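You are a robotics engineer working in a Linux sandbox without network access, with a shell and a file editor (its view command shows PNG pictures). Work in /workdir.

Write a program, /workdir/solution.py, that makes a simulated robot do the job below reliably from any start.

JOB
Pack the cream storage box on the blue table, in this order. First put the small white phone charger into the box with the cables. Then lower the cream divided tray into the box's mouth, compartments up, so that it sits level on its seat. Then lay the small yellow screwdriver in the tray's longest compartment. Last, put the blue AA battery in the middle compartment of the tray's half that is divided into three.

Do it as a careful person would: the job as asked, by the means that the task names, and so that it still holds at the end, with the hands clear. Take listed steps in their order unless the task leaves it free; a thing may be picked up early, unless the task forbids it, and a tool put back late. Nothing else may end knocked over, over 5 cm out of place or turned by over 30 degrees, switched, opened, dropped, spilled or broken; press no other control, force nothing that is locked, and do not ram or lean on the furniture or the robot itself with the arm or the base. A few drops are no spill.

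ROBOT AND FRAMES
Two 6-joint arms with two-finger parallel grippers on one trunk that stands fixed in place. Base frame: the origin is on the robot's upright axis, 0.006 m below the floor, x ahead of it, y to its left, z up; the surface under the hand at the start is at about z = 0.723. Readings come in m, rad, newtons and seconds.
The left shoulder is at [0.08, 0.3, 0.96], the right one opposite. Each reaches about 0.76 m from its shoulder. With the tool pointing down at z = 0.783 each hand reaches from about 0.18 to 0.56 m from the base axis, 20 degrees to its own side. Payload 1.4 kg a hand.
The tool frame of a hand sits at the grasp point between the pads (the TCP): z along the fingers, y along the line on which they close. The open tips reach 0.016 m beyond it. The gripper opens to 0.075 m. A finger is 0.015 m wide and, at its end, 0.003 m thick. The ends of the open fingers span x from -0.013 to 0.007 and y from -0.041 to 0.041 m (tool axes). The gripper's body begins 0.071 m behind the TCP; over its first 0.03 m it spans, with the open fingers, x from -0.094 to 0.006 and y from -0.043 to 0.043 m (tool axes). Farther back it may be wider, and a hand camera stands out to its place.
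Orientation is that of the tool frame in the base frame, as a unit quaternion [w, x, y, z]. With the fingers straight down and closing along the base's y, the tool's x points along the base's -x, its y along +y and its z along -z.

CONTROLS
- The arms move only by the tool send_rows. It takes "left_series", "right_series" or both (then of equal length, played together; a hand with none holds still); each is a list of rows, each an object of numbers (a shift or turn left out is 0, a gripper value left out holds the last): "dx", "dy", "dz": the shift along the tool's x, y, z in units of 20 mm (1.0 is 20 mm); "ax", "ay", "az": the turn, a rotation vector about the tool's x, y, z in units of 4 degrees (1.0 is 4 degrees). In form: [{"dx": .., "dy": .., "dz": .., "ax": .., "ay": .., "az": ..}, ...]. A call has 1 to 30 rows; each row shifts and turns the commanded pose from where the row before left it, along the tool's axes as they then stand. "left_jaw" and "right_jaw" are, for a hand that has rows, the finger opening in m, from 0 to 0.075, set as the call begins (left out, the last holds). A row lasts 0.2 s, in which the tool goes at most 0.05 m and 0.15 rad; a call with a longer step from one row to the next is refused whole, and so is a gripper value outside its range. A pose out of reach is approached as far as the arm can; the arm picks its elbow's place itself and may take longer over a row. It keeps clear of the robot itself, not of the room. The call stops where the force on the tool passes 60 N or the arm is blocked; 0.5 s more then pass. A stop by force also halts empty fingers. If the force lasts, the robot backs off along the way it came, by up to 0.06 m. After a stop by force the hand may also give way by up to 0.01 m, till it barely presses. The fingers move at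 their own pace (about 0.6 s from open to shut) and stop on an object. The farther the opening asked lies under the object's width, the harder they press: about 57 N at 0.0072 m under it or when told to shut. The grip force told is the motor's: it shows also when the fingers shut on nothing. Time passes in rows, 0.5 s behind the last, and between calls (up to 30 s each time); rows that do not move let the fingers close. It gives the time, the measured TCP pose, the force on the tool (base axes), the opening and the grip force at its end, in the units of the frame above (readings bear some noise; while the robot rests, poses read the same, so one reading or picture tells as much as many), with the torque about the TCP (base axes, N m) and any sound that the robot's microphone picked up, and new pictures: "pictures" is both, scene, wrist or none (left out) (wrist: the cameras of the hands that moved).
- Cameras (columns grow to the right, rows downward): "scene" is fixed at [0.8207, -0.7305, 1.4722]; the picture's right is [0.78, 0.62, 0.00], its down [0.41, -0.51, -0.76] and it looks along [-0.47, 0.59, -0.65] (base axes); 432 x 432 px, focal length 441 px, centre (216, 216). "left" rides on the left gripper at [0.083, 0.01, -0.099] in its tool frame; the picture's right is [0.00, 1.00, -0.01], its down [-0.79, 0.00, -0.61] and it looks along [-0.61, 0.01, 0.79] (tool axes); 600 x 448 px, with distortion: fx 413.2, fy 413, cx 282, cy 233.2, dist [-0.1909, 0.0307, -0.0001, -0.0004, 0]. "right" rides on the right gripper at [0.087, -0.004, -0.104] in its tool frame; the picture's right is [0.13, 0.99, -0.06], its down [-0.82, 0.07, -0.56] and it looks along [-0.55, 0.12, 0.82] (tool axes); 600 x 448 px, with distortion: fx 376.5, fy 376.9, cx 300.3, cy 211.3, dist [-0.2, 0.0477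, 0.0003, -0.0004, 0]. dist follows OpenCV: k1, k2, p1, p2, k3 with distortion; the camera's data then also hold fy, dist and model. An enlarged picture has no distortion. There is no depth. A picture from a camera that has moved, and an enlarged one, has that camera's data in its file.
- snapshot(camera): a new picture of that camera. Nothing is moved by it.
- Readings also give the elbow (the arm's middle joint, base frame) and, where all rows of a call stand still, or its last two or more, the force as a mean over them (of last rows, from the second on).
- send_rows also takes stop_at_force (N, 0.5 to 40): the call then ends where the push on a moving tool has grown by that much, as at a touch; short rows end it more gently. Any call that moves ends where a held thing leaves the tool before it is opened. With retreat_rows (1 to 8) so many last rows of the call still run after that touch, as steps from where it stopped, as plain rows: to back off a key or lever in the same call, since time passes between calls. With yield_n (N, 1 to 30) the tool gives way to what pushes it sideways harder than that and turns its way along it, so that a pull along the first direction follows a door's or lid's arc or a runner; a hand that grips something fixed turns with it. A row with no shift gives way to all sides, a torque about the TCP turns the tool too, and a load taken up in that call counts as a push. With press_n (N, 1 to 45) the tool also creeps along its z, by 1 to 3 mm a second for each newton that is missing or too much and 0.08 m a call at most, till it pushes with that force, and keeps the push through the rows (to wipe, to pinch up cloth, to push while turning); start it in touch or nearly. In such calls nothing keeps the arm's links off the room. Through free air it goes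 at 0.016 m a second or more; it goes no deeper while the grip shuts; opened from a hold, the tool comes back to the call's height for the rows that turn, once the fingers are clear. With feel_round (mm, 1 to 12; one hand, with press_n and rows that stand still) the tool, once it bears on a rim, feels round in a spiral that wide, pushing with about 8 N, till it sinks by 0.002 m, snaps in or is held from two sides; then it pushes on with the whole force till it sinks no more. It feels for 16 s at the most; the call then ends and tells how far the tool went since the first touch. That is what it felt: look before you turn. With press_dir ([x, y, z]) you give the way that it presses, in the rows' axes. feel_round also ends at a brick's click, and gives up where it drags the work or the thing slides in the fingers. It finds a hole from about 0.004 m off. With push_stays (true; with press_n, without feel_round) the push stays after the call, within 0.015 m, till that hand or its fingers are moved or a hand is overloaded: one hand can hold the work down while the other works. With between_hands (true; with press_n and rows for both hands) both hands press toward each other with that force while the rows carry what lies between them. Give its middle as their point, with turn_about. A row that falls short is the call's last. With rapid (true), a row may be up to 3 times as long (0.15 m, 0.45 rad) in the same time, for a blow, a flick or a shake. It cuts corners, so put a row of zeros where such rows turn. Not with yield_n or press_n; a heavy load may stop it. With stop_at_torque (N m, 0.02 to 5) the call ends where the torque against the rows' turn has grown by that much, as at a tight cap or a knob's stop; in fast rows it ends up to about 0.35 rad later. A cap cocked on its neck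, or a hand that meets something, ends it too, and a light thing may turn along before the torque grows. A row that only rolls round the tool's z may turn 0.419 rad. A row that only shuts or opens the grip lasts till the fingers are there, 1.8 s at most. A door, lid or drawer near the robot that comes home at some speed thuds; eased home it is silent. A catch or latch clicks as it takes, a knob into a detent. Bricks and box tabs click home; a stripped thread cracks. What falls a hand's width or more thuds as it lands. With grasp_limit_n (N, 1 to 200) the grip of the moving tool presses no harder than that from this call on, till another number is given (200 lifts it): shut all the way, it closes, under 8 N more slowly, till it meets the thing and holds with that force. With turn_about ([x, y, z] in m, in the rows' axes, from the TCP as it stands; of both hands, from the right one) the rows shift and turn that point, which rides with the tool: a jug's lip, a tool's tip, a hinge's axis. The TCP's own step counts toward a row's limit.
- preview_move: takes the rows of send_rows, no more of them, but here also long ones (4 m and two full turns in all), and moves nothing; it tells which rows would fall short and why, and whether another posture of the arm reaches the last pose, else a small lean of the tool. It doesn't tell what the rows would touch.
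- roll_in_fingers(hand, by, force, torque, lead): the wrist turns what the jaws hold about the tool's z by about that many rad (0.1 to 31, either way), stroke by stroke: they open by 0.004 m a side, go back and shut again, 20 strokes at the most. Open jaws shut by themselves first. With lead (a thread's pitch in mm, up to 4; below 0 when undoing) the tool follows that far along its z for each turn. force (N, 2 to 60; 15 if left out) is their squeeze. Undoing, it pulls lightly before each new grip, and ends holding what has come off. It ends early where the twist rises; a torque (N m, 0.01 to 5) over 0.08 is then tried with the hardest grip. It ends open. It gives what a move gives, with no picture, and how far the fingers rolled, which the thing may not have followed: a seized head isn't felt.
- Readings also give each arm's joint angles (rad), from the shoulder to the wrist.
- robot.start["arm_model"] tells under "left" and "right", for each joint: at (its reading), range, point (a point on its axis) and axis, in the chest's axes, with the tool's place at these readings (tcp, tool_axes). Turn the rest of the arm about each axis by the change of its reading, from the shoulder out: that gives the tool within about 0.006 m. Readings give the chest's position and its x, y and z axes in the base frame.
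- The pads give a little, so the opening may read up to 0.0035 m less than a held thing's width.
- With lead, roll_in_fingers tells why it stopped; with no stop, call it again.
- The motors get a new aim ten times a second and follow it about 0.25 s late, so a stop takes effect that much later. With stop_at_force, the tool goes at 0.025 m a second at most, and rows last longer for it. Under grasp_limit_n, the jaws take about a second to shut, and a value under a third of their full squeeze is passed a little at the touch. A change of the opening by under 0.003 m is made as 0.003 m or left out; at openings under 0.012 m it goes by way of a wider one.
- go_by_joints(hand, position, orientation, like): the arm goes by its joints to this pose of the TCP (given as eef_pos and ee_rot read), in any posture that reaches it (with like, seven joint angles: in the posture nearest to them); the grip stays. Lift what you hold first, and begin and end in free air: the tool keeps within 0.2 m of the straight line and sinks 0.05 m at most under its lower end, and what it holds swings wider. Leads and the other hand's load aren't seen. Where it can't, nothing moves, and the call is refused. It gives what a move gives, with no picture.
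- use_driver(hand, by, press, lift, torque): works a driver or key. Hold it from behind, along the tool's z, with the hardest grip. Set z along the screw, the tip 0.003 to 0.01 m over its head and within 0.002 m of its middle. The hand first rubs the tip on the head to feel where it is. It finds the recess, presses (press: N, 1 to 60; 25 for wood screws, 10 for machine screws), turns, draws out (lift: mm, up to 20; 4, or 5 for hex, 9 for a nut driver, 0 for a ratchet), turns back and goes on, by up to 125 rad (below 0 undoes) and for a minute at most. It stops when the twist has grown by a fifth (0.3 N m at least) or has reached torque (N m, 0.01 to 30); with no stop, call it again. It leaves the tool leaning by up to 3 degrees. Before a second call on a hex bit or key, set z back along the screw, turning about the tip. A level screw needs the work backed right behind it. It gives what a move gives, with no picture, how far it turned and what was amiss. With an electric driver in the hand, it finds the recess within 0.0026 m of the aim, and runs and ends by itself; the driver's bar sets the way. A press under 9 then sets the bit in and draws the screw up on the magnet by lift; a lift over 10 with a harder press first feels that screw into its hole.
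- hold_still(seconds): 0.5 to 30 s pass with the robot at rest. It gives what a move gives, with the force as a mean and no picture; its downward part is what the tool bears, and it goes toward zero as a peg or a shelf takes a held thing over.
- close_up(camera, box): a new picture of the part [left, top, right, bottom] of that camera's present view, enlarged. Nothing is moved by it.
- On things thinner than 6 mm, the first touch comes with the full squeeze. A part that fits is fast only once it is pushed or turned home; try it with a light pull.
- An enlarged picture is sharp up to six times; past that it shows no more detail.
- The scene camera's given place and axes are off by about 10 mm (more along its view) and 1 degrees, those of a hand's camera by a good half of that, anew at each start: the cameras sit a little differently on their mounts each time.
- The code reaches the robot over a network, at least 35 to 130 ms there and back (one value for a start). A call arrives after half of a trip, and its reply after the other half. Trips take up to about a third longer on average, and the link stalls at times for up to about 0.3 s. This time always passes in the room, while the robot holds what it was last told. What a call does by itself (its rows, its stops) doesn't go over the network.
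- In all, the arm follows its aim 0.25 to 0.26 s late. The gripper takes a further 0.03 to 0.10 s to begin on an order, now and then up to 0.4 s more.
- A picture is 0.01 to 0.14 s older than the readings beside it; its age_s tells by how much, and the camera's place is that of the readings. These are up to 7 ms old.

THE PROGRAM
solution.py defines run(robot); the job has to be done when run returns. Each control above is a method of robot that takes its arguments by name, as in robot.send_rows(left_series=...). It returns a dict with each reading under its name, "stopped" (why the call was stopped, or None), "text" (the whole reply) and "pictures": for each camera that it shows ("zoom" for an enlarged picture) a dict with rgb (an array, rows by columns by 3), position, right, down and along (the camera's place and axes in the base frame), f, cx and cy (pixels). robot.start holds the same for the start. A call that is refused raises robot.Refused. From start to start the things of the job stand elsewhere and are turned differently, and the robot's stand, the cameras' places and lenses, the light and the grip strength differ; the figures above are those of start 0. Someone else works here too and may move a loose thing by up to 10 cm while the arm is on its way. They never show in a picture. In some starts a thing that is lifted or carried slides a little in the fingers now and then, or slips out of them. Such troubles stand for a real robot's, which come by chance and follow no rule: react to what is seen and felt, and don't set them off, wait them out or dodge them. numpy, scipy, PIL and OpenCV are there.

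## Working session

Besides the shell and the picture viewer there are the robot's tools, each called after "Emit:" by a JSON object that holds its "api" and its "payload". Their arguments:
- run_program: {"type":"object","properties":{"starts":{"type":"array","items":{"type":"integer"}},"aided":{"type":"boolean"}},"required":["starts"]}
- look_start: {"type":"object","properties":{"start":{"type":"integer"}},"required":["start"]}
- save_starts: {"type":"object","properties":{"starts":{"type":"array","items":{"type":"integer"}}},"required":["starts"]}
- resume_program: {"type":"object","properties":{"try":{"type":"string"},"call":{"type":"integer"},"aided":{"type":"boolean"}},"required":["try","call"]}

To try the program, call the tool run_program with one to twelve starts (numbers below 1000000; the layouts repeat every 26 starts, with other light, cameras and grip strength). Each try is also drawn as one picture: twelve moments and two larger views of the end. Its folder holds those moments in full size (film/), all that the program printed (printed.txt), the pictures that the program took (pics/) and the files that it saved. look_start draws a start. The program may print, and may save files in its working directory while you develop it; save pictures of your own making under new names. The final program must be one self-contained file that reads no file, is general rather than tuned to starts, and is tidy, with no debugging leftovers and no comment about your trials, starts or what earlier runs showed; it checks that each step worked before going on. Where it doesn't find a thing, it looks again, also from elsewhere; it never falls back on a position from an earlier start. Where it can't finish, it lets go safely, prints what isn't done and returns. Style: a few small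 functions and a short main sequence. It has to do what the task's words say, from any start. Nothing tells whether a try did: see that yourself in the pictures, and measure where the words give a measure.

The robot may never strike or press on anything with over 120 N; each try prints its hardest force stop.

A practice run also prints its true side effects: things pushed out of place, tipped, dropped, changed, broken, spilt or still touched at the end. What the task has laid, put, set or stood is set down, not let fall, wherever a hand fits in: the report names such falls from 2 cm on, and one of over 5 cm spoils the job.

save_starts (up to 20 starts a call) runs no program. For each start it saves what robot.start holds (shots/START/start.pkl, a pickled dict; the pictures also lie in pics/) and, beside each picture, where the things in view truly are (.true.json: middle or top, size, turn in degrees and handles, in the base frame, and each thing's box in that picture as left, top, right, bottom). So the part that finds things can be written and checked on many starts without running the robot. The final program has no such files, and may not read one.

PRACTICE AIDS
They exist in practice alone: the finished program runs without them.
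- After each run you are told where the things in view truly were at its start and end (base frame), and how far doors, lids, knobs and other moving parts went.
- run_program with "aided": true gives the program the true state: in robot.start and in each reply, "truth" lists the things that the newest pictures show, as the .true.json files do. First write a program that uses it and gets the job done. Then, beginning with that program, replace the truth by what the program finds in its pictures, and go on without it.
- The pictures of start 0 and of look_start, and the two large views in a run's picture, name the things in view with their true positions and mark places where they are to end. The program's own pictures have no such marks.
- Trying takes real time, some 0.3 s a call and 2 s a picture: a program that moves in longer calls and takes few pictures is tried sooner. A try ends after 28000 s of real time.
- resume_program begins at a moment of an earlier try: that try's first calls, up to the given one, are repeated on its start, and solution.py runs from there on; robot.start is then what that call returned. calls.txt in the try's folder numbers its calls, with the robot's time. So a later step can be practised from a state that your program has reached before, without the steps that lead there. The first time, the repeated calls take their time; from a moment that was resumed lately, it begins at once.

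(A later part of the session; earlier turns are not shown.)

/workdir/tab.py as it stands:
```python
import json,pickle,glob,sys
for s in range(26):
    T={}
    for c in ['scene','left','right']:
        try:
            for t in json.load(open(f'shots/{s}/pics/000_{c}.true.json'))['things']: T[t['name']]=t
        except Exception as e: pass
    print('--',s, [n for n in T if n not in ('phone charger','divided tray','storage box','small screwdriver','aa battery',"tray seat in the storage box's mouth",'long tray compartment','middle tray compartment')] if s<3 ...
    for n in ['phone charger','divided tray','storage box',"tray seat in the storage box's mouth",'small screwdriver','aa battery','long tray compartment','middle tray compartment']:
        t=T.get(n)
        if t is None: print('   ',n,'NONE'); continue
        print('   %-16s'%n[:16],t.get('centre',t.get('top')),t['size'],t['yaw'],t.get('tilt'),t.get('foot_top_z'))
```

```bash
cd /workdir; mkdir -p v; cat > mont.py <<'E'
import sys,cv2,numpy as np
def mont(files,out,cols,scale=1.0,labels=None):
    ims=[cv2.imread(f) if isinstance(f,str) else f for f in files]
    ims=[cv2.resize(i,None,fx=scale,fy=scale,interpolation=cv2.INTER_AREA if scale<1 else cv2.INTER_CUBIC) for i in ims]
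    h=max(i.shape[0] for i in ims); w=max(i.shape[1] for i in ims)
    rows=(len(ims)+cols-1)//cols
    M=np.zeros((rows*h,cols*w,3),np.uint8)
    for k,i in enumerate(ims):
        r,c=divmod(k,cols); M[r*h:r*h+i.shape[0],c*w:c*w+i.shape[1]]=i
        if labels: cv2.putText(M,str(labels[k]),(c*w+3,r*h+16),0,0.55,(0,0,255),2)
    cv2.imwrite(out,M)
if __name__=='__main__':
    mont(sys.argv[4:],sys.argv[1],int(sys.argv[2]),float(sys.argv[3]),[f.split('/')[-1][:-4] for f in sys.argv[4:]])
E
python3 -c "
from mont import *
mont([f'shots/{s}/pics/000_scene.png' for s in range(12)],'v/a.png',4,1,list(range(12)))
mont([f'shots/{s}/pics/000_scene.png' for s in range(12,26)],'v/b.png',4,1,list(range(12,26)))
import pickle
for s in range(40):
    d=pickle.load(open(f'shots/{s}/start.pkl','rb'))
    p=d['pictures']['scene']
    print(s,d['left_eef_pos'],d['right_eef_pos'],p['position'],p['along'],p['f'],d['chest position'])
"
```

```text
0 [0.3965, 0.2997, 0.885] [0.3936, -0.3007, 0.8849] [ 0.8207 -0.7305  1.4722] [-0.4702  0.5941 -0.6526] 441.2 [0.0, 0.0, 0.96]
1 [0.3981, 0.2989, 0.8854] [0.3934, -0.2998, 0.8843] [-0.2128 -0.4926  1.4484] [ 0.6547  0.4944 -0.5717] 445.0 [0.0001, 0.0001, 0.9601]
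2 [0.3968, 0.3019, 0.8847] [0.3938, -0.2989, 0.8838] [ 1.1883 -0.2895  1.5104] [-0.7474  0.2727 -0.6059] 466.4 [-0.0001, -0.0001, 0.9601]
3 [0.3981, 0.302, 0.8857] [0.3976, -0.3, 0.8844] [ 1.101  -0.2278  1.5541] [-0.6981  0.1913 -0.6899] 467.6 [0.0001, 0.0001, 0.96]
4 [0.2503, 0.11, 1.0308] [0.3974, -0.2996, 0.8843] [ 1.0248 -0.1641  1.533 ] [-0.6961  0.1661 -0.6984] 441.5 [-0.0, 0.0001, 0.9601]
5 [0.397, 0.3019, 0.8856] [0.321, -0.5438, 0.8867] [1.223  0.0661 1.5591] [-0.8157 -0.0915 -0.5711] 425.6 [-0.0001, 0.0, 0.96]
6 [0.3973, 0.3006, 0.8847] [0.397, -0.2991, 0.8846] [ 1.0667 -0.1607  1.5322] [-0.7589  0.1126 -0.6414] 428.0 [0.0, -0.0001, 0.9601]
7 [0.396, 0.297, 0.8845] [0.3965, -0.299, 0.8839] [0.6514 0.7832 1.6849] [-0.1592 -0.6092 -0.7769] 450.7 [0.0001, 0.0001, 0.96]
8 [0.3974, 0.3031, 0.8856] [0.3975, -0.2974, 0.8855] [ 0.9167 -0.3612  1.719 ] [-0.5541  0.3042 -0.7749] 425.9 [-0.0001, -0.0001, 0.96]
9 [0.3976, 0.3031, 0.8857] [0.3983, -0.2996, 0.8847] [ 0.9486 -0.6904  2.2911] [-0.3688  0.3861 -0.8455] 593.5 [0.0, 0.0001, 0.9601]
10 [0.3977, 0.3017, 0.8853] [0.396, -0.303, 0.8843] [ 1.2154 -0.2003  1.5127] [-0.8271  0.1769 -0.5335] 366.1 [0.0, 0.0, 0.96]
11 [0.3957, 0.297, 0.8862] [0.3968, -0.2995, 0.8839] [ 1.2271 -0.0463  1.5068] [-0.7911  0.0016 -0.6117] 448.0 [0.0001, -0.0001, 0.9599]
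12 [0.3986, 0.3011, 0.8847] [0.3183, -0.5448, 0.8765] [ 1.1891 -0.5268  1.5539] [-0.6801  0.389  -0.6214] 387.6 [-0.0001, 0.0002, 0.96]
13 [0.399, 0.3009, 0.8847] [0.3966, -0.3033, 0.8841] [1.1326 1.1288 2.0127] [-0.4368 -0.6169 -0.6547] 593.5 [0.0002, 0.0001, 0.9602]
14 [0.3993, 0.3001, 0.8862] [0.3986, -0.2995, 0.8845] [1.4502 0.5026 2.114 ] [-0.6451 -0.2729 -0.7137] 593.5 [0.0001, -0.0002, 0.96]
15 [0.3935, 0.3012, 0.89] [0.3966, -0.3, 0.8841] [1.0927 0.1159 1.5818] [-0.7305 -0.1206 -0.6722] 414.3 [-0.0001, -0.0001, 0.96]
16 [0.397, 0.3001, 0.8854] [0.3969, -0.303, 0.8843] [ 0.6972 -0.8741  1.7594] [-0.2402  0.6489 -0.722 ] 593.5 [-0.0, 0.0001, 0.9601]
17 [0.3977, 0.3004, 0.8851] [0.3066, -0.3002, 0.8842] [ 1.0374 -0.401   1.398 ] [-0.7446  0.3521 -0.5671] 403.8 [-0.0003, 0.0001, 0.9601]
18 [0.3966, 0.297, 0.885] [0.3971, -0.3004, 0.8841] [0.9892 0.1124 1.7891] [-0.6216 -0.0825 -0.779 ] 426.7 [-0.0001, -0.0001, 0.96]
19 [0.3974, 0.3013, 0.8865] [0.3979, -0.2996, 0.8857] [1.6972 0.7016 1.8141] [-0.7662 -0.4115 -0.4935] 593.5 [0.0001, 0.0001, 0.9601]
20 [0.3992, 0.2991, 0.885] [0.3968, -0.2975, 0.8838] [ 0.679  -0.5048  1.64  ] [-0.2712  0.491  -0.8279] 431.0 [-0.0, -0.0, 0.96]
21 [0.398, 0.3009, 0.8857] [0.3971, -0.2996, 0.8842] [-0.1312  0.49    1.6424] [ 0.4993 -0.4191 -0.7584] 455.1 [-0.0001, 0.0001, 0.9597]
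22 [0.3987, 0.3013, 0.885] [0.3942, -0.303, 0.8839] [ 0.9159 -0.4286  1.5534] [-0.6195  0.3429 -0.7062] 412.7 [0.0, 0.0, 0.9601]
23 [0.3997, 0.3032, 0.886] [0.3788, -0.4087, 0.8851] [ 0.3342 -1.2611  2.3103] [-0.0267  0.6356 -0.7716] 593.5 [-0.0001, 0.0002, 0.9599]
24 [0.3981, 0.2976, 0.8851] [0.3967, -0.2996, 0.8841] [ 0.8267 -0.4677  1.596 ] [-0.4764  0.383  -0.7914] 437.9 [-0.0, -0.0001, 0.96]
25 [0.3968, 0.3011, 0.8847] [0.5014, -0.3014, 0.8798] [-0.5172 -0.5699  1.9194] [ 0.6747  0.3225 -0.6639] 593.5 [-0.0001, 0.0002, 0.9601]
26 [0.3964, 0.2997, 0.885] [0.3936, -0.301, 0.8852] [ 0.9618 -0.7232  1.9159] [-0.4398  0.4492 -0.7777] 593.5 [0.0, -0.0001, 0.9599]
27 [0.3982, 0.3033, 0.885] [0.3935, -0.3, 0.8844] [ 1.2614 -0.2211  1.8413] [-0.656   0.1639 -0.7368] 593.5 [-0.0001, -0.0002, 0.9601]
28 [0.3968, 0.2994, 0.885] [0.3937, -0.2971, 0.8836] [1.4243 0.1779 1.8401] [-0.7512 -0.1506 -0.6426] 568.5 [0.0, -0.0001, 0.9598]
29 [0.398, 0.3033, 0.886] [0.3974, -0.3026, 0.8848] [ 1.0225 -0.5542  1.408 ] [-0.597   0.5204 -0.6105] 452.9 [-0.0001, -0.0002, 0.9599]
30 [0.2466, 0.1194, 1.0309] [0.397, -0.2998, 0.8843] [1.0493 0.0788 1.5119] [-0.7511 -0.0996 -0.6527] 405.7 [0.0002, 0.0, 0.96]
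31 [0.3975, 0.3011, 0.8855] [0.3207, -0.5439, 0.8867] [ 1.6391 -0.0751  2.2444] [-0.6979  0.0289 -0.7156] 593.5 [0.0002, -0.0001, 0.9598]
32 [0.3972, 0.3013, 0.8846] [0.3968, -0.2985, 0.8839] [ 1.1053 -0.0965  1.49  ] [-0.8023  0.0401 -0.5956] 420.9 [-0.0, -0.0001, 0.9601]
33 [0.3962, 0.2973, 0.8846] [0.3965, -0.2992, 0.8839] [0.6463 1.1428 1.8071] [-0.1149 -0.7348 -0.6685] 593.5 [0.0, 0.0001, 0.96]
34 [0.3977, 0.2998, 0.8841] [0.3964, -0.2993, 0.8844] [ 2.0648 -0.6023  2.2928] [-0.7611  0.2626 -0.5931] 593.5 [-0.0, 0.0001, 0.9599]
35 [0.3976, 0.3029, 0.8853] [0.3988, -0.2971, 0.8845] [ 0.6343 -0.9289  2.2589] [-0.1627  0.5286 -0.8331] 593.5 [0.0, -0.0001, 0.96]
36 [0.398, 0.3009, 0.8852] [0.3957, -0.2974, 0.8841] [ 2.005  -1.0943  2.1127] [-0.7096  0.4734 -0.5219] 593.5 [-0.0, 0.0001, 0.9601]
37 [0.3947, 0.3033, 0.886] [0.3967, -0.3007, 0.8843] [ 1.1972 -0.1191  1.5374] [-0.7504  0.0835 -0.6557] 465.4 [-0.0001, 0.0001, 0.96]
38 [0.3997, 0.3014, 0.8862] [0.3963, -0.3007, 0.8841] [1.2048 0.0559 1.681 ] [-0.713  -0.0713 -0.6976] 435.7 [-0.0, 0.0002, 0.9601]
39 [0.3989, 0.2994, 0.8853] [0.3966, -0.3011, 0.884] [1.0566 1.1817 2.0092] [-0.3946 -0.6447 -0.6548] 593.5 [0.0, 0.0, 0.9599]
```

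View /workdir/v/a.png

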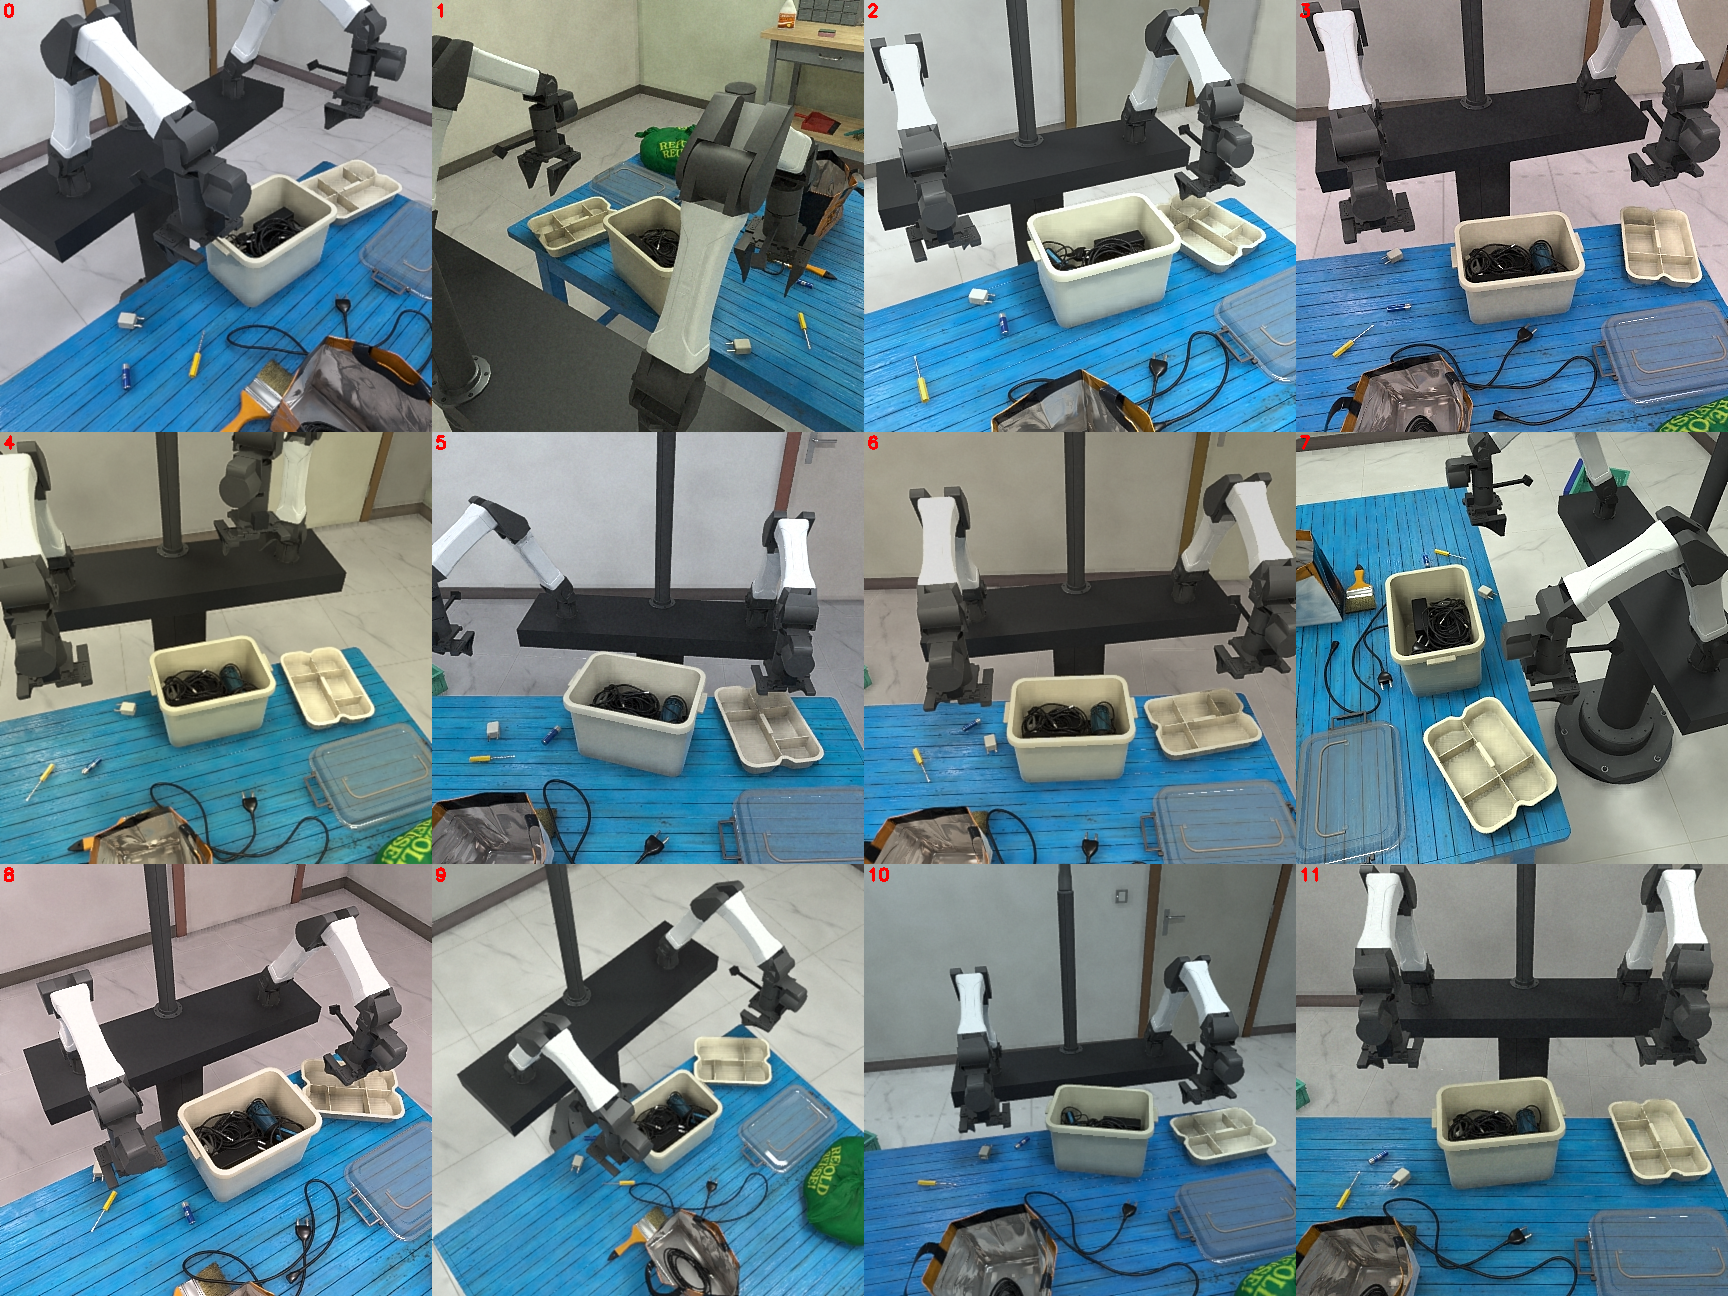

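View /workdir/v/b.png

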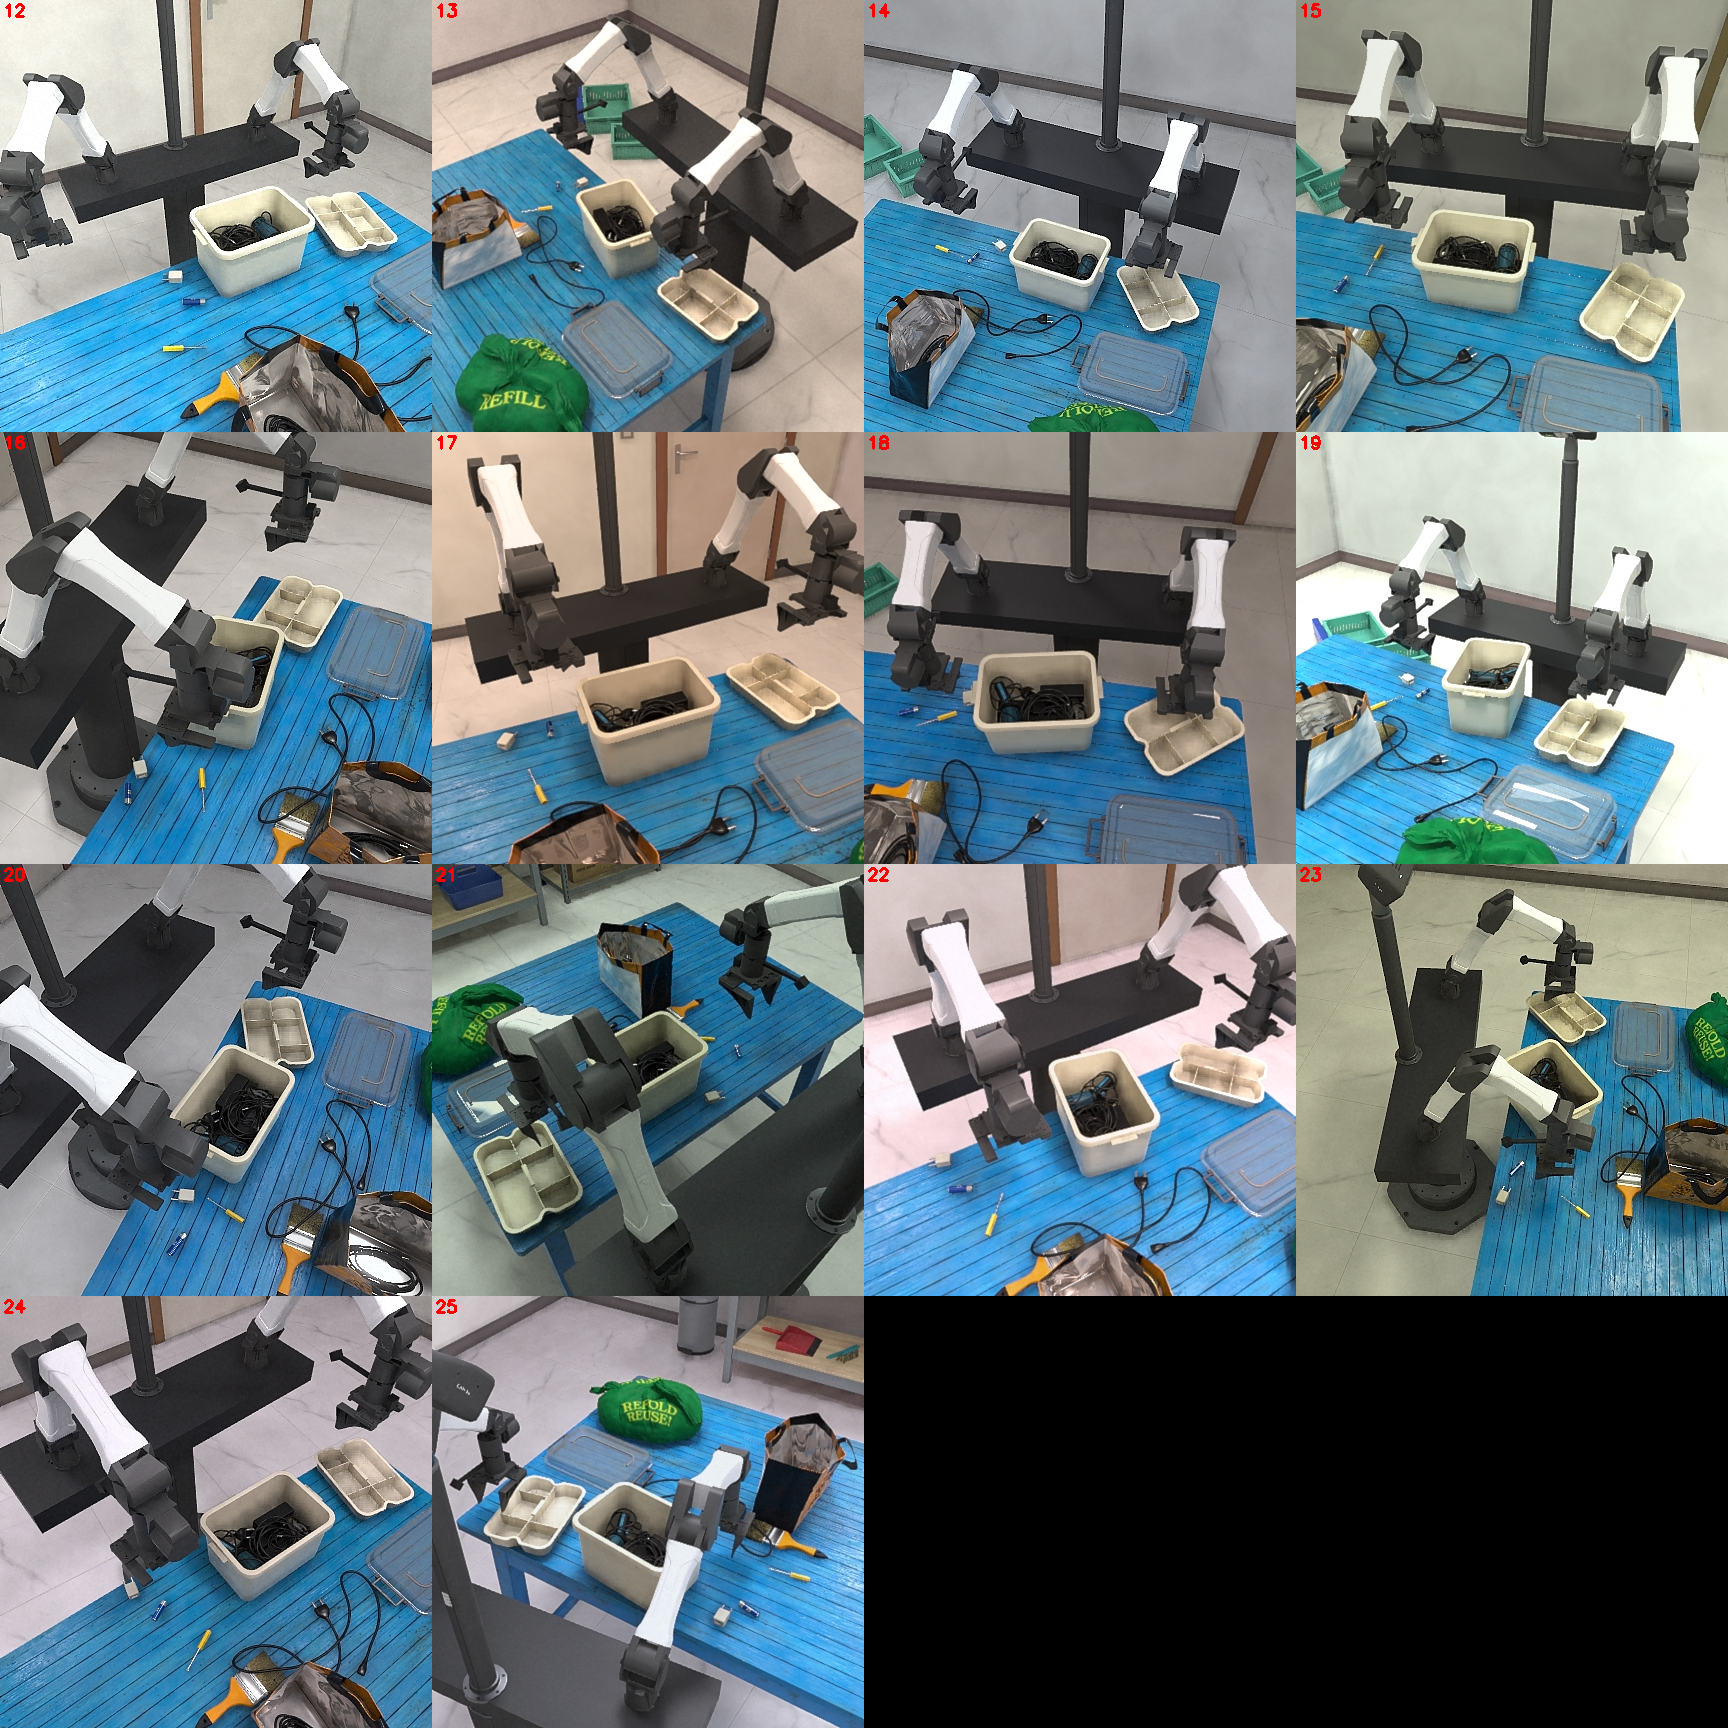

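```bash
cd /workdir
cat > solution.py <<'E'
import numpy as np, pickle
from scipy.spatial.transform import Rotation as Rot
LOG=[]
def R_of(q): return Rot.from_quat([q[1],q[2],q[3],q[0]]).as_matrix()
def run(robot):
    st=robot.start
    T={t['name']:t for t in st['truth']} if isinstance(st['truth'],list) else None
    print(type(st['truth']), str(st['truth'])[:600])
    for b in [(296,137,406,247),(200,165,345,310),(105,295,177,367),(105,330,215,432)]:
        r=robot.close_up(camera='scene',box=list(b)); LOG.append(r)
        print({k:(v if k!='rgb' else v.shape) for k,v in r['pictures']['zoom'].items()}, list(r.keys()))
    cmd={h:(np.array(st[h+'_eef_pos']),R_of(st[h+'_ee_rot'])) for h in ('left','right')}
    def move(h,p,R,pics='wrist',**k):
        p0,R0=cmd[h]; p=np.array(p)
        rv=Rot.from_matrix(R0.T@R).as_rotvec()
        n=max(1,int(np.ceil(max(np.linalg.norm(p-p0)/0.03,np.linalg.norm(rv)/0.12))))
        rows=[]
        for i in range(n):
            Ri=R0@Rot.from_rotvec(rv*i/n).as_matrix()
            d=Ri.T@(p-p0)/n/0.02; a=np.degrees(rv/n)/4
            rows.append(dict(dx=d[0],dy=d[1],dz=d[2],ax=a[0],ay=a[1],az=a[2]))
        r=robot.send_rows(**{h+'_series':rows},pictures=pics,**k); LOG.append(r)
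        cmd[h]=(p,R)
        print(h,r['time_s'],p,np.round((np.array(r[h+'_eef_pos'])-p)*1000,1),np.round(np.degrees(Rot.from_matrix(R_of(r[h+'_ee_rot'])@R.T).as_rotvec()),1),r[h+'_force'],r['stopped'])
        return r
    D=np.diag([-1.,1,-1])
    def ori(yaw,lean): return Rot.from_euler('z',yaw,degrees=True).as_matrix()@Rot.from_euler('y',-lean,degrees=True).as_matrix()@D
    r=move('left',[0.42,0.23,0.93],ori(-10,0))
    print(r['text'])
    move('left',[0.42,0.23,0.93],ori(-10,0),'none')
    move('left',[0.42,0.23,0.93],ori(-10,0),'none')
    move('left',[0.45,0.22,0.90],ori(-10,-20))
    move('left',[0.50,0.22,0.82],ori(-10,0))
    move('left',[0.50,0.22,0.82],ori(70,0))
    move('right',[0.38,-0.3,1.0],ori(0,0))
    move('right',[0.40,-0.15,1.0],ori(20,0))
    move('right',[0.45,-0.12,0.95],ori(0,0))
    r=move('right',[0.46,-0.12,0.93],ori(70,0),'both')
    print(r['text'])
    move('right',[0.38,-0.32,0.95],ori(0,0),'none')
    move('right',[0.38,-0.34,0.77],ori(0,0))
    for z in np.arange(0.765,0.715,-0.005):
        move('right',[0.38,-0.34,z],ori(0,0),'none')
    move('right',[0.38,-0.34,0.77],ori(0,0),right_jaw=0.0)
    r=move('right',[0.38,-0.34,0.70],ori(0,0),stop_at_force=5)
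    print(r['text'])
    r=move('right',[0.38,-0.34,0.70],ori(0,0),'none')
    r=move('right',[0.38,-0.34,0.75],ori(0,0),'none')
    pickle.dump(LOG,open('log.pkl','wb'))
E
```

```text
(no output)
```

Emit:
{"api": "run_program", "payload": {"starts": [0], "aided": true}}

```text
start 0: the program ran to its end; ended at 34 s after 31 calls; force stops 0; side effects: none; picture: runs/003_start0/film.png
truly, at the start (base frame, m): phone charger middle [0.343, -0.419, 0.733], turned -150.0 degrees; divided tray middle [0.505, 0.214, 0.742], turned 70.0 degrees; tray seat in the storage box's mouth top [0.463, -0.122, 0.841], turned 167.0 degrees; small screwdriver middle [0.493, -0.391, 0.728], turned 117.0 degrees; long tray compartment top [0.551, 0.231, 0.725], turned 70.0 degrees; aa battery middle [0.422, -0.507, 0.729], turned -40.0 degrees; middle tray compartment top [0.471, 0.234, 0.725], turned 70.0 degrees; blower cord middle [0.431, -0.196, 0.797]; hot air blower middle [0.445, -0.195, 0.784], turned 170.0 degrees; blower plug middle [0.414, -0.142, 0.787], turned -48.0 degrees; storage box middle [0.463, -0.122, 0.799], turned 167.0 degrees; modem middle [0.467, -0.157, 0.741], turned -103.0 degrees; coiled black cable middle [0.49, -0.115, 0.801]; coiled cable jack middle [0.524, -0.122, 0.802], turned -176.0 degrees; thin black cable middle [0.498, -0.1, 0.79]; first audio cable jack middle [0.497, -0.087, 0.8], turned 106.0 degrees
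truly, at the end (base frame, m): phone charger middle [0.343, -0.419, 0.733], turned -150.0 degrees; divided tray middle [0.505, 0.214, 0.742], turned 70.0 degrees; tray seat in the storage box's mouth top [0.463, -0.122, 0.841], turned 167.0 degrees; small screwdriver middle [0.493, -0.391, 0.728], turned 117.0 degrees; long tray compartment top [0.551, 0.231, 0.725], turned 70.0 degrees; aa battery middle [0.422, -0.507, 0.729], turned -40.0 degrees; middle tray compartment top [0.471, 0.234, 0.725], turned 70.0 degrees; blower cord middle [0.431, -0.196, 0.797]; hot air blower middle [0.445, -0.195, 0.784], turned 170.0 degrees; blower plug middle [0.414, -0.142, 0.787], turned -48.0 degrees; modem middle [0.467, -0.157, 0.741], turned -103.0 degrees; storage box middle [0.463, -0.122, 0.799], turned 167.0 degrees; storage box lid middle [0.726, 0.128, 0.747], turned -97.0 degrees; grey cable USB plug middle [0.491, -0.046, 0.797], turned 80.0 degrees; black audio cable middle [0.513, -0.045, 0.792]; left lid latch middle [0.743, 0.267, 0.734], turned to 0.2 degrees (shut 0.0, open 100.0)
truly, parts that move: blower switch slides from 0 (shut) to 9 (open) mm: -0 at the start, -0 to -0 on the way, -0 at the end; left lid latch turns from 0 (shut) to 100 (open) degrees: 0.2 at the start, 0.2 to 0.2 on the way, 0.2 at the end; blower fan turns from 0 (shut) to 360 (open) degrees: -0 at the start, -0 to -0 on the way, -0 at the end
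24.9   2.6] [-0.1 -0.6 -3.2] [0.2, 0.6, 1.6] None
right 20.9 [ 0.38  -0.34   0.765] [-12.9 -24.8   1.8] [-0.1 -0.6 -3.2] [0.0, 0.8, 1.6] None
right 21.7 [ 0.38 -0.34  0.76] [-12.2 -25.2   2.4] [-0.1 -0.6 -3.2] [0.8, -0.2, 2.3] None
right 22.4 [ 0.38  -0.34   0.755] [-12.6 -24.8   2.3] [-0.1 -0.6 -3.1] [-0.6, -0.1, 1.6] None
right 23.2 [ 0.38 -0.34  0.75] [-12.9 -24.8   2. ] [-0.1 -0.5 -3.1] [0.6, -0.7, 1.1] None
right 24.0 [ 0.38  -0.34   0.745] [-12.1 -24.7   2.8] [-0.1 -0.6 -3.1] [1.0, 0.2, 1.5] None
right 24.7 [ 0.38 -0.34  0.74] [-12.5 -24.3   1.6] [-0.1 -0.5 -3.1] [-0.3, 0.3, 1.6] None
right 25.5 [ 0.38  -0.34   0.735] [-12.1 -24.8   3.8] [-0.1 -0.5 -3.1] [-1.2, -0.7, 4.7] None
right 26.3 [ 0.38 -0.34  0.73] [-12.1 -24.5   8.7] [-0.1 -0.5 -3.1] [-1.1, 1.1, 6.3] None
right 27.0 [ 0.38  -0.34   0.725] [-12.1 -24.7  13.6] [-0.1 -0.5 -3.1] [-2.8, 1.7, 10.2] None
right 27.8 [ 0.38 -0.34  0.72] [-12.  -25.3  18. ] [-0.3 -0.2 -3.1] [-6.3, 2.6, 15.3] None
right 28.6 [ 0.38  -0.34   0.715] [-12.  -25.2  22.8] [-0.5 -0.1 -3.1] [-3.5, 1.2, 16.9] None
right 29.5 [ 0.38 -0.34  0.77] [-16.5 -23.9  -5.3] [-0.3  0.6 -3.1] [1.5, 0.2, -2.6] None
right 31.9 [ 0.38 -0.34  0.7 ] [-13.4 -24.2  39.2] [-0.5  0.  -3.1] [0.0, -0.2, 0.1] stopped in row 2 (right hand): the force on the tool changed by as much as was asked; the commanded pose now lies on the row's line, as far along as the tool got
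time_s: 31.9
left_eef_pos: [0.4959, 0.2217, 0.8376]
left_ee_rot: [0.057, -0.567, 0.82, -0.056]
left_force: [0.1, 0.4, 0.6]
left_moment: [-0.03, 0.0, 0.0]
left_opening: 0.0751
left_gripper_force: 0.1
left_joint angles: [0.077, 0.653, 0.0, 1.538, 0.792, 1.557, 1.29]
left_elbow: [0.2398, 0.2861, 1.17]
right_eef_pos: [0.3666, -0.3642, 0.7392]
right_ee_rot: [0.0, 0.027, 1.0, -0.004]
right_force: [0.0, -0.2, 0.1]
right_moment: [-0.06, 0.02, -0.02]
right_opening: 0.0
right_gripper_force: 41.4
right_joint angles: [-0.185, 0.681, 0.0, 1.958, 0.503, 1.58, -0.131]
right_elbow: [0.2432, -0.3339, 1.165]
right joints allow a turn about the tool's z of: [2.269, -1.92]
chest position: [0.0, 0.0, 0.96]
chest axes: [[1.0, 0.0, 0.0], [0.0, 1.0, 0.0], [0.0, 0.0, 1.0]]
stopped in row 2 (right hand): the force on the tool changed by as much as was asked; the commanded pose now lies on the row's line, as far along as the tool got
right 32.7 [ 0.38 -0.34  0.7 ] [-13.8 -24.3  38.8] [-0.5  0.  -3.1] [1.0, 0.2, -0.2] None
right 33.6 [ 0.38 -0.34  0.75] [-17.4 -24.1  33.5] [-0.3  0.6 -3.1] [2.3, -0.2, -3.0] None
```

```bash
cd /workdir; ls runs/003_start0 runs/003_start0/pics; grep -v -E "^(left_|right_|chest|time_s)" runs/003_start0/printed.txt | head -24 | cut -c1-520; python3 mont.py v/a.png 2 1.6 runs/003_start0/pics/*zoom*.png;  python3 mont.py v/b.png 3 1 $(ls runs/003_start0/pics/*{left,right}*.png | grep -v 000_)
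```

```text
runs/003_start0:
calls.txt
film
film.png
log.pkl
pics
printed.txt
solution.py

runs/003_start0/pics:
000_left.json
000_left.png
000_right.json
000_right.png
000_scene.json
000_scene.png
001_zoom.json
001_zoom.png
002_zoom.json
002_zoom.png
003_zoom.json
003_zoom.png
004_zoom.json
004_zoom.png
005_left.json
005_left.png
008_left.json
008_left.png
009_left.json
009_left.png
011_left.json
011_left.png
012_right.json
012_right.png
013_right.json
013_right.png
015_right.json
015_right.png
016_right.json
016_right.png
016_scene.json
016_scene.png
018_right.json
018_right.png
032_right.json
032_right.png
033_right.json
033_right.png
<class 'list'> [{'name': 'phone charger', 'centre': [0.343, -0.419, 0.733], 'size': [0.048, 0.025, 0.021], 'yaw': -150.0, 'tilt': 0, 'foot_top_z': [0.723, 0.744]}, {'name': 'divided tray', 'centre': [0.505, 0.214, 0.742], 'size': [0.239, 0.172, 0.038], 'yaw': 70.0, 'tilt': 0, 'foot_top_z': [0.723, 0.761]}, {'name': "tray seat in the storage box's mouth", 'top': [0.463, -0.122, 0.841], 'size': [0.161, 0.229], 'yaw': 167.0}, {'name': 'small screwdriver', 'centre': [0.493, -0.391, 0.728], 'size': [0.094, 0.012, 0.012]
{'position': array([ 0.8207, -0.7305,  1.4722]), 'right': array([0.7841, 0.6206, 0.    ]), 'down': array([ 0.405 , -0.5117, -0.7577]), 'along': array([-0.4702,  0.5941, -0.6526]), 'f': 1732.6, 'cx': -314.2, 'cy': 310.3, 'age_s': 0.099, 'rgb': (432, 432, 3)} ['stopped', 'text', '3.93 times; it has an f, cx and cy of its own', 'truth', 'pictures']
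{'position': array([ 0.8207, -0.7305,  1.4722]), 'right': array([0.7841, 0.6206, 0.    ]), 'down': array([ 0.405 , -0.5117, -0.7577]), 'along': array([-0.4702,  0.5941, -0.6526]), 'f': 1314.4, 'cx': 47.7, 'cy': 151.9, 'age_s': 0.093, 'rgb': (432, 432, 3)} ['stopped', 'text', '2.98 times; it has an f, cx and cy of its own', 'truth', 'pictures']
{'position': array([ 0.8207, -0.7305,  1.4722]), 'right': array([0.7841, 0.6206, 0.    ]), 'down': array([ 0.405 , -0.5117, -0.7577]), 'along': array([-0.4702,  0.5941, -0.6526]), 'f': 2647.0, 'cx': 666.0, 'cy': -474.0, 'age_s': 0.096, 'rgb': (432, 432, 3)} ['stopped', 'text', '6.00 times; it has an f, cx and cy of its own', 'truth', 'pictures']
{'position': array([ 0.8207, -0.7305,  1.4722]), 'right': array([0.7841, 0.6206, 0.    ]), 'down': array([ 0.405 , -0.5117, -0.7577]), 'along': array([-0.4702,  0.5941, -0.6526]), 'f': 1732.6, 'cx': 435.9, 'cy': -416.3, 'age_s': 0.07, 'rgb': (432, 432, 3)} ['stopped', 'text', '3.93 times; it has an f, cx and cy of its own', 'truth', 'pictures']
left 1.4 [0.42 0.23 0.93] [-1.1  2.6  1.4] [-0.  -0.3  0.1] [-8.7, 1.5, -3.1] None
left joints allow a turn about the tool's z of: [2.094, -2.094]
left 2.2 [0.42 0.23 0.93] [-0.9  2.4  1.5] [-0.  -0.3  0.1] [-5.5, 1.5, -1.0] None
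left 2.9 [0.42 0.23 0.93] [-0.9  2.4  1.5] [-0.  -0.3  0.1] [-4.8, 1.1, -1.2] None
left 3.9 [0.45 0.22 0.9 ] [-15.2   7.8  16.9] [ -1.7 -10.3  -0. ] [-8.4, 3.2, -1.3] None
left 5.4 [0.5  0.22 0.82] [-3.3  1.  21.4] [-1.6 -9.1 -0.1] [8.7, -2.1, -0.3] None
left 8.3 [0.5  0.22 0.82] [-3.5  1.8 18.3] [-1.4 -9.1 -0.5] [9.8, -1.2, -1.3] None
right 9.7 [ 0.38 -0.3   1.  ] [-1.   0.  -6.4] [0.3 1.  0. ] [-4.5, 0.2, -3.2] None
right 11.5 [ 0.4  -0.15  1.  ] [ -5.2 -26.7   0.8] [ 0.5 -0.7 -3.1] [0.6, -1.2, 1.0] None
right 12.6 [ 0.45 -0.12  0.95] [ -6.9 -27.6   2.7] [ 0.1 -0.1 -2.6] [-10.1, -2.8, -3.7] None
right 15.4 [ 0.46 -0.12  0.93] [ -2.6 -30.1  -6.1] [-0.2  0.4 -3.8] [5.3, 3.4, 1.4] None
right joints allow a turn about the tool's z of: [2.793, -1.222]
right 18.2 [ 0.38 -0.32  0.95] [-12.3 -24.3  -3.9] [ 0.1  0.2 -2.7] [6.2, 0.1, 1.7] None
right 20.1 [ 0.38 -0.34  0.77] [-12.4 -24.9   2.6] [-0.1 -0.6 -3.2] [0.2, 0.6, 1.6] None
right 20.9 [ 0.38  -0.34   0.765] [-12.9 -24.8   1.8] [-0.1 -0.6 -3.2] [0.0, 0.8, 1.6] None
right 21.7 [ 0.38 -0.34  0.76] [-12.2 -25.2   2.4] [-0.1 -0.6 -3.2] [0.8, -0.2, 2.3] None
right 22.4 [ 0.38  -0.34   0.755] [-12.6 -24.8   2.3] [-0.1 -0.6 -3.1] [-0.6, -0.1, 1.6] None
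right 23.2 [ 0.38 -0.34  0.75] [-12.9 -24.8   2. ] [-0.1 -0.5 -3.1] [0.6, -0.7, 1.1] None
right 24.0 [ 0.38  -0.34   0.745] [-12.1 -24.7   2.8] [-0.1 -0.6 -3.1] [1.0, 0.2, 1.5] None
```

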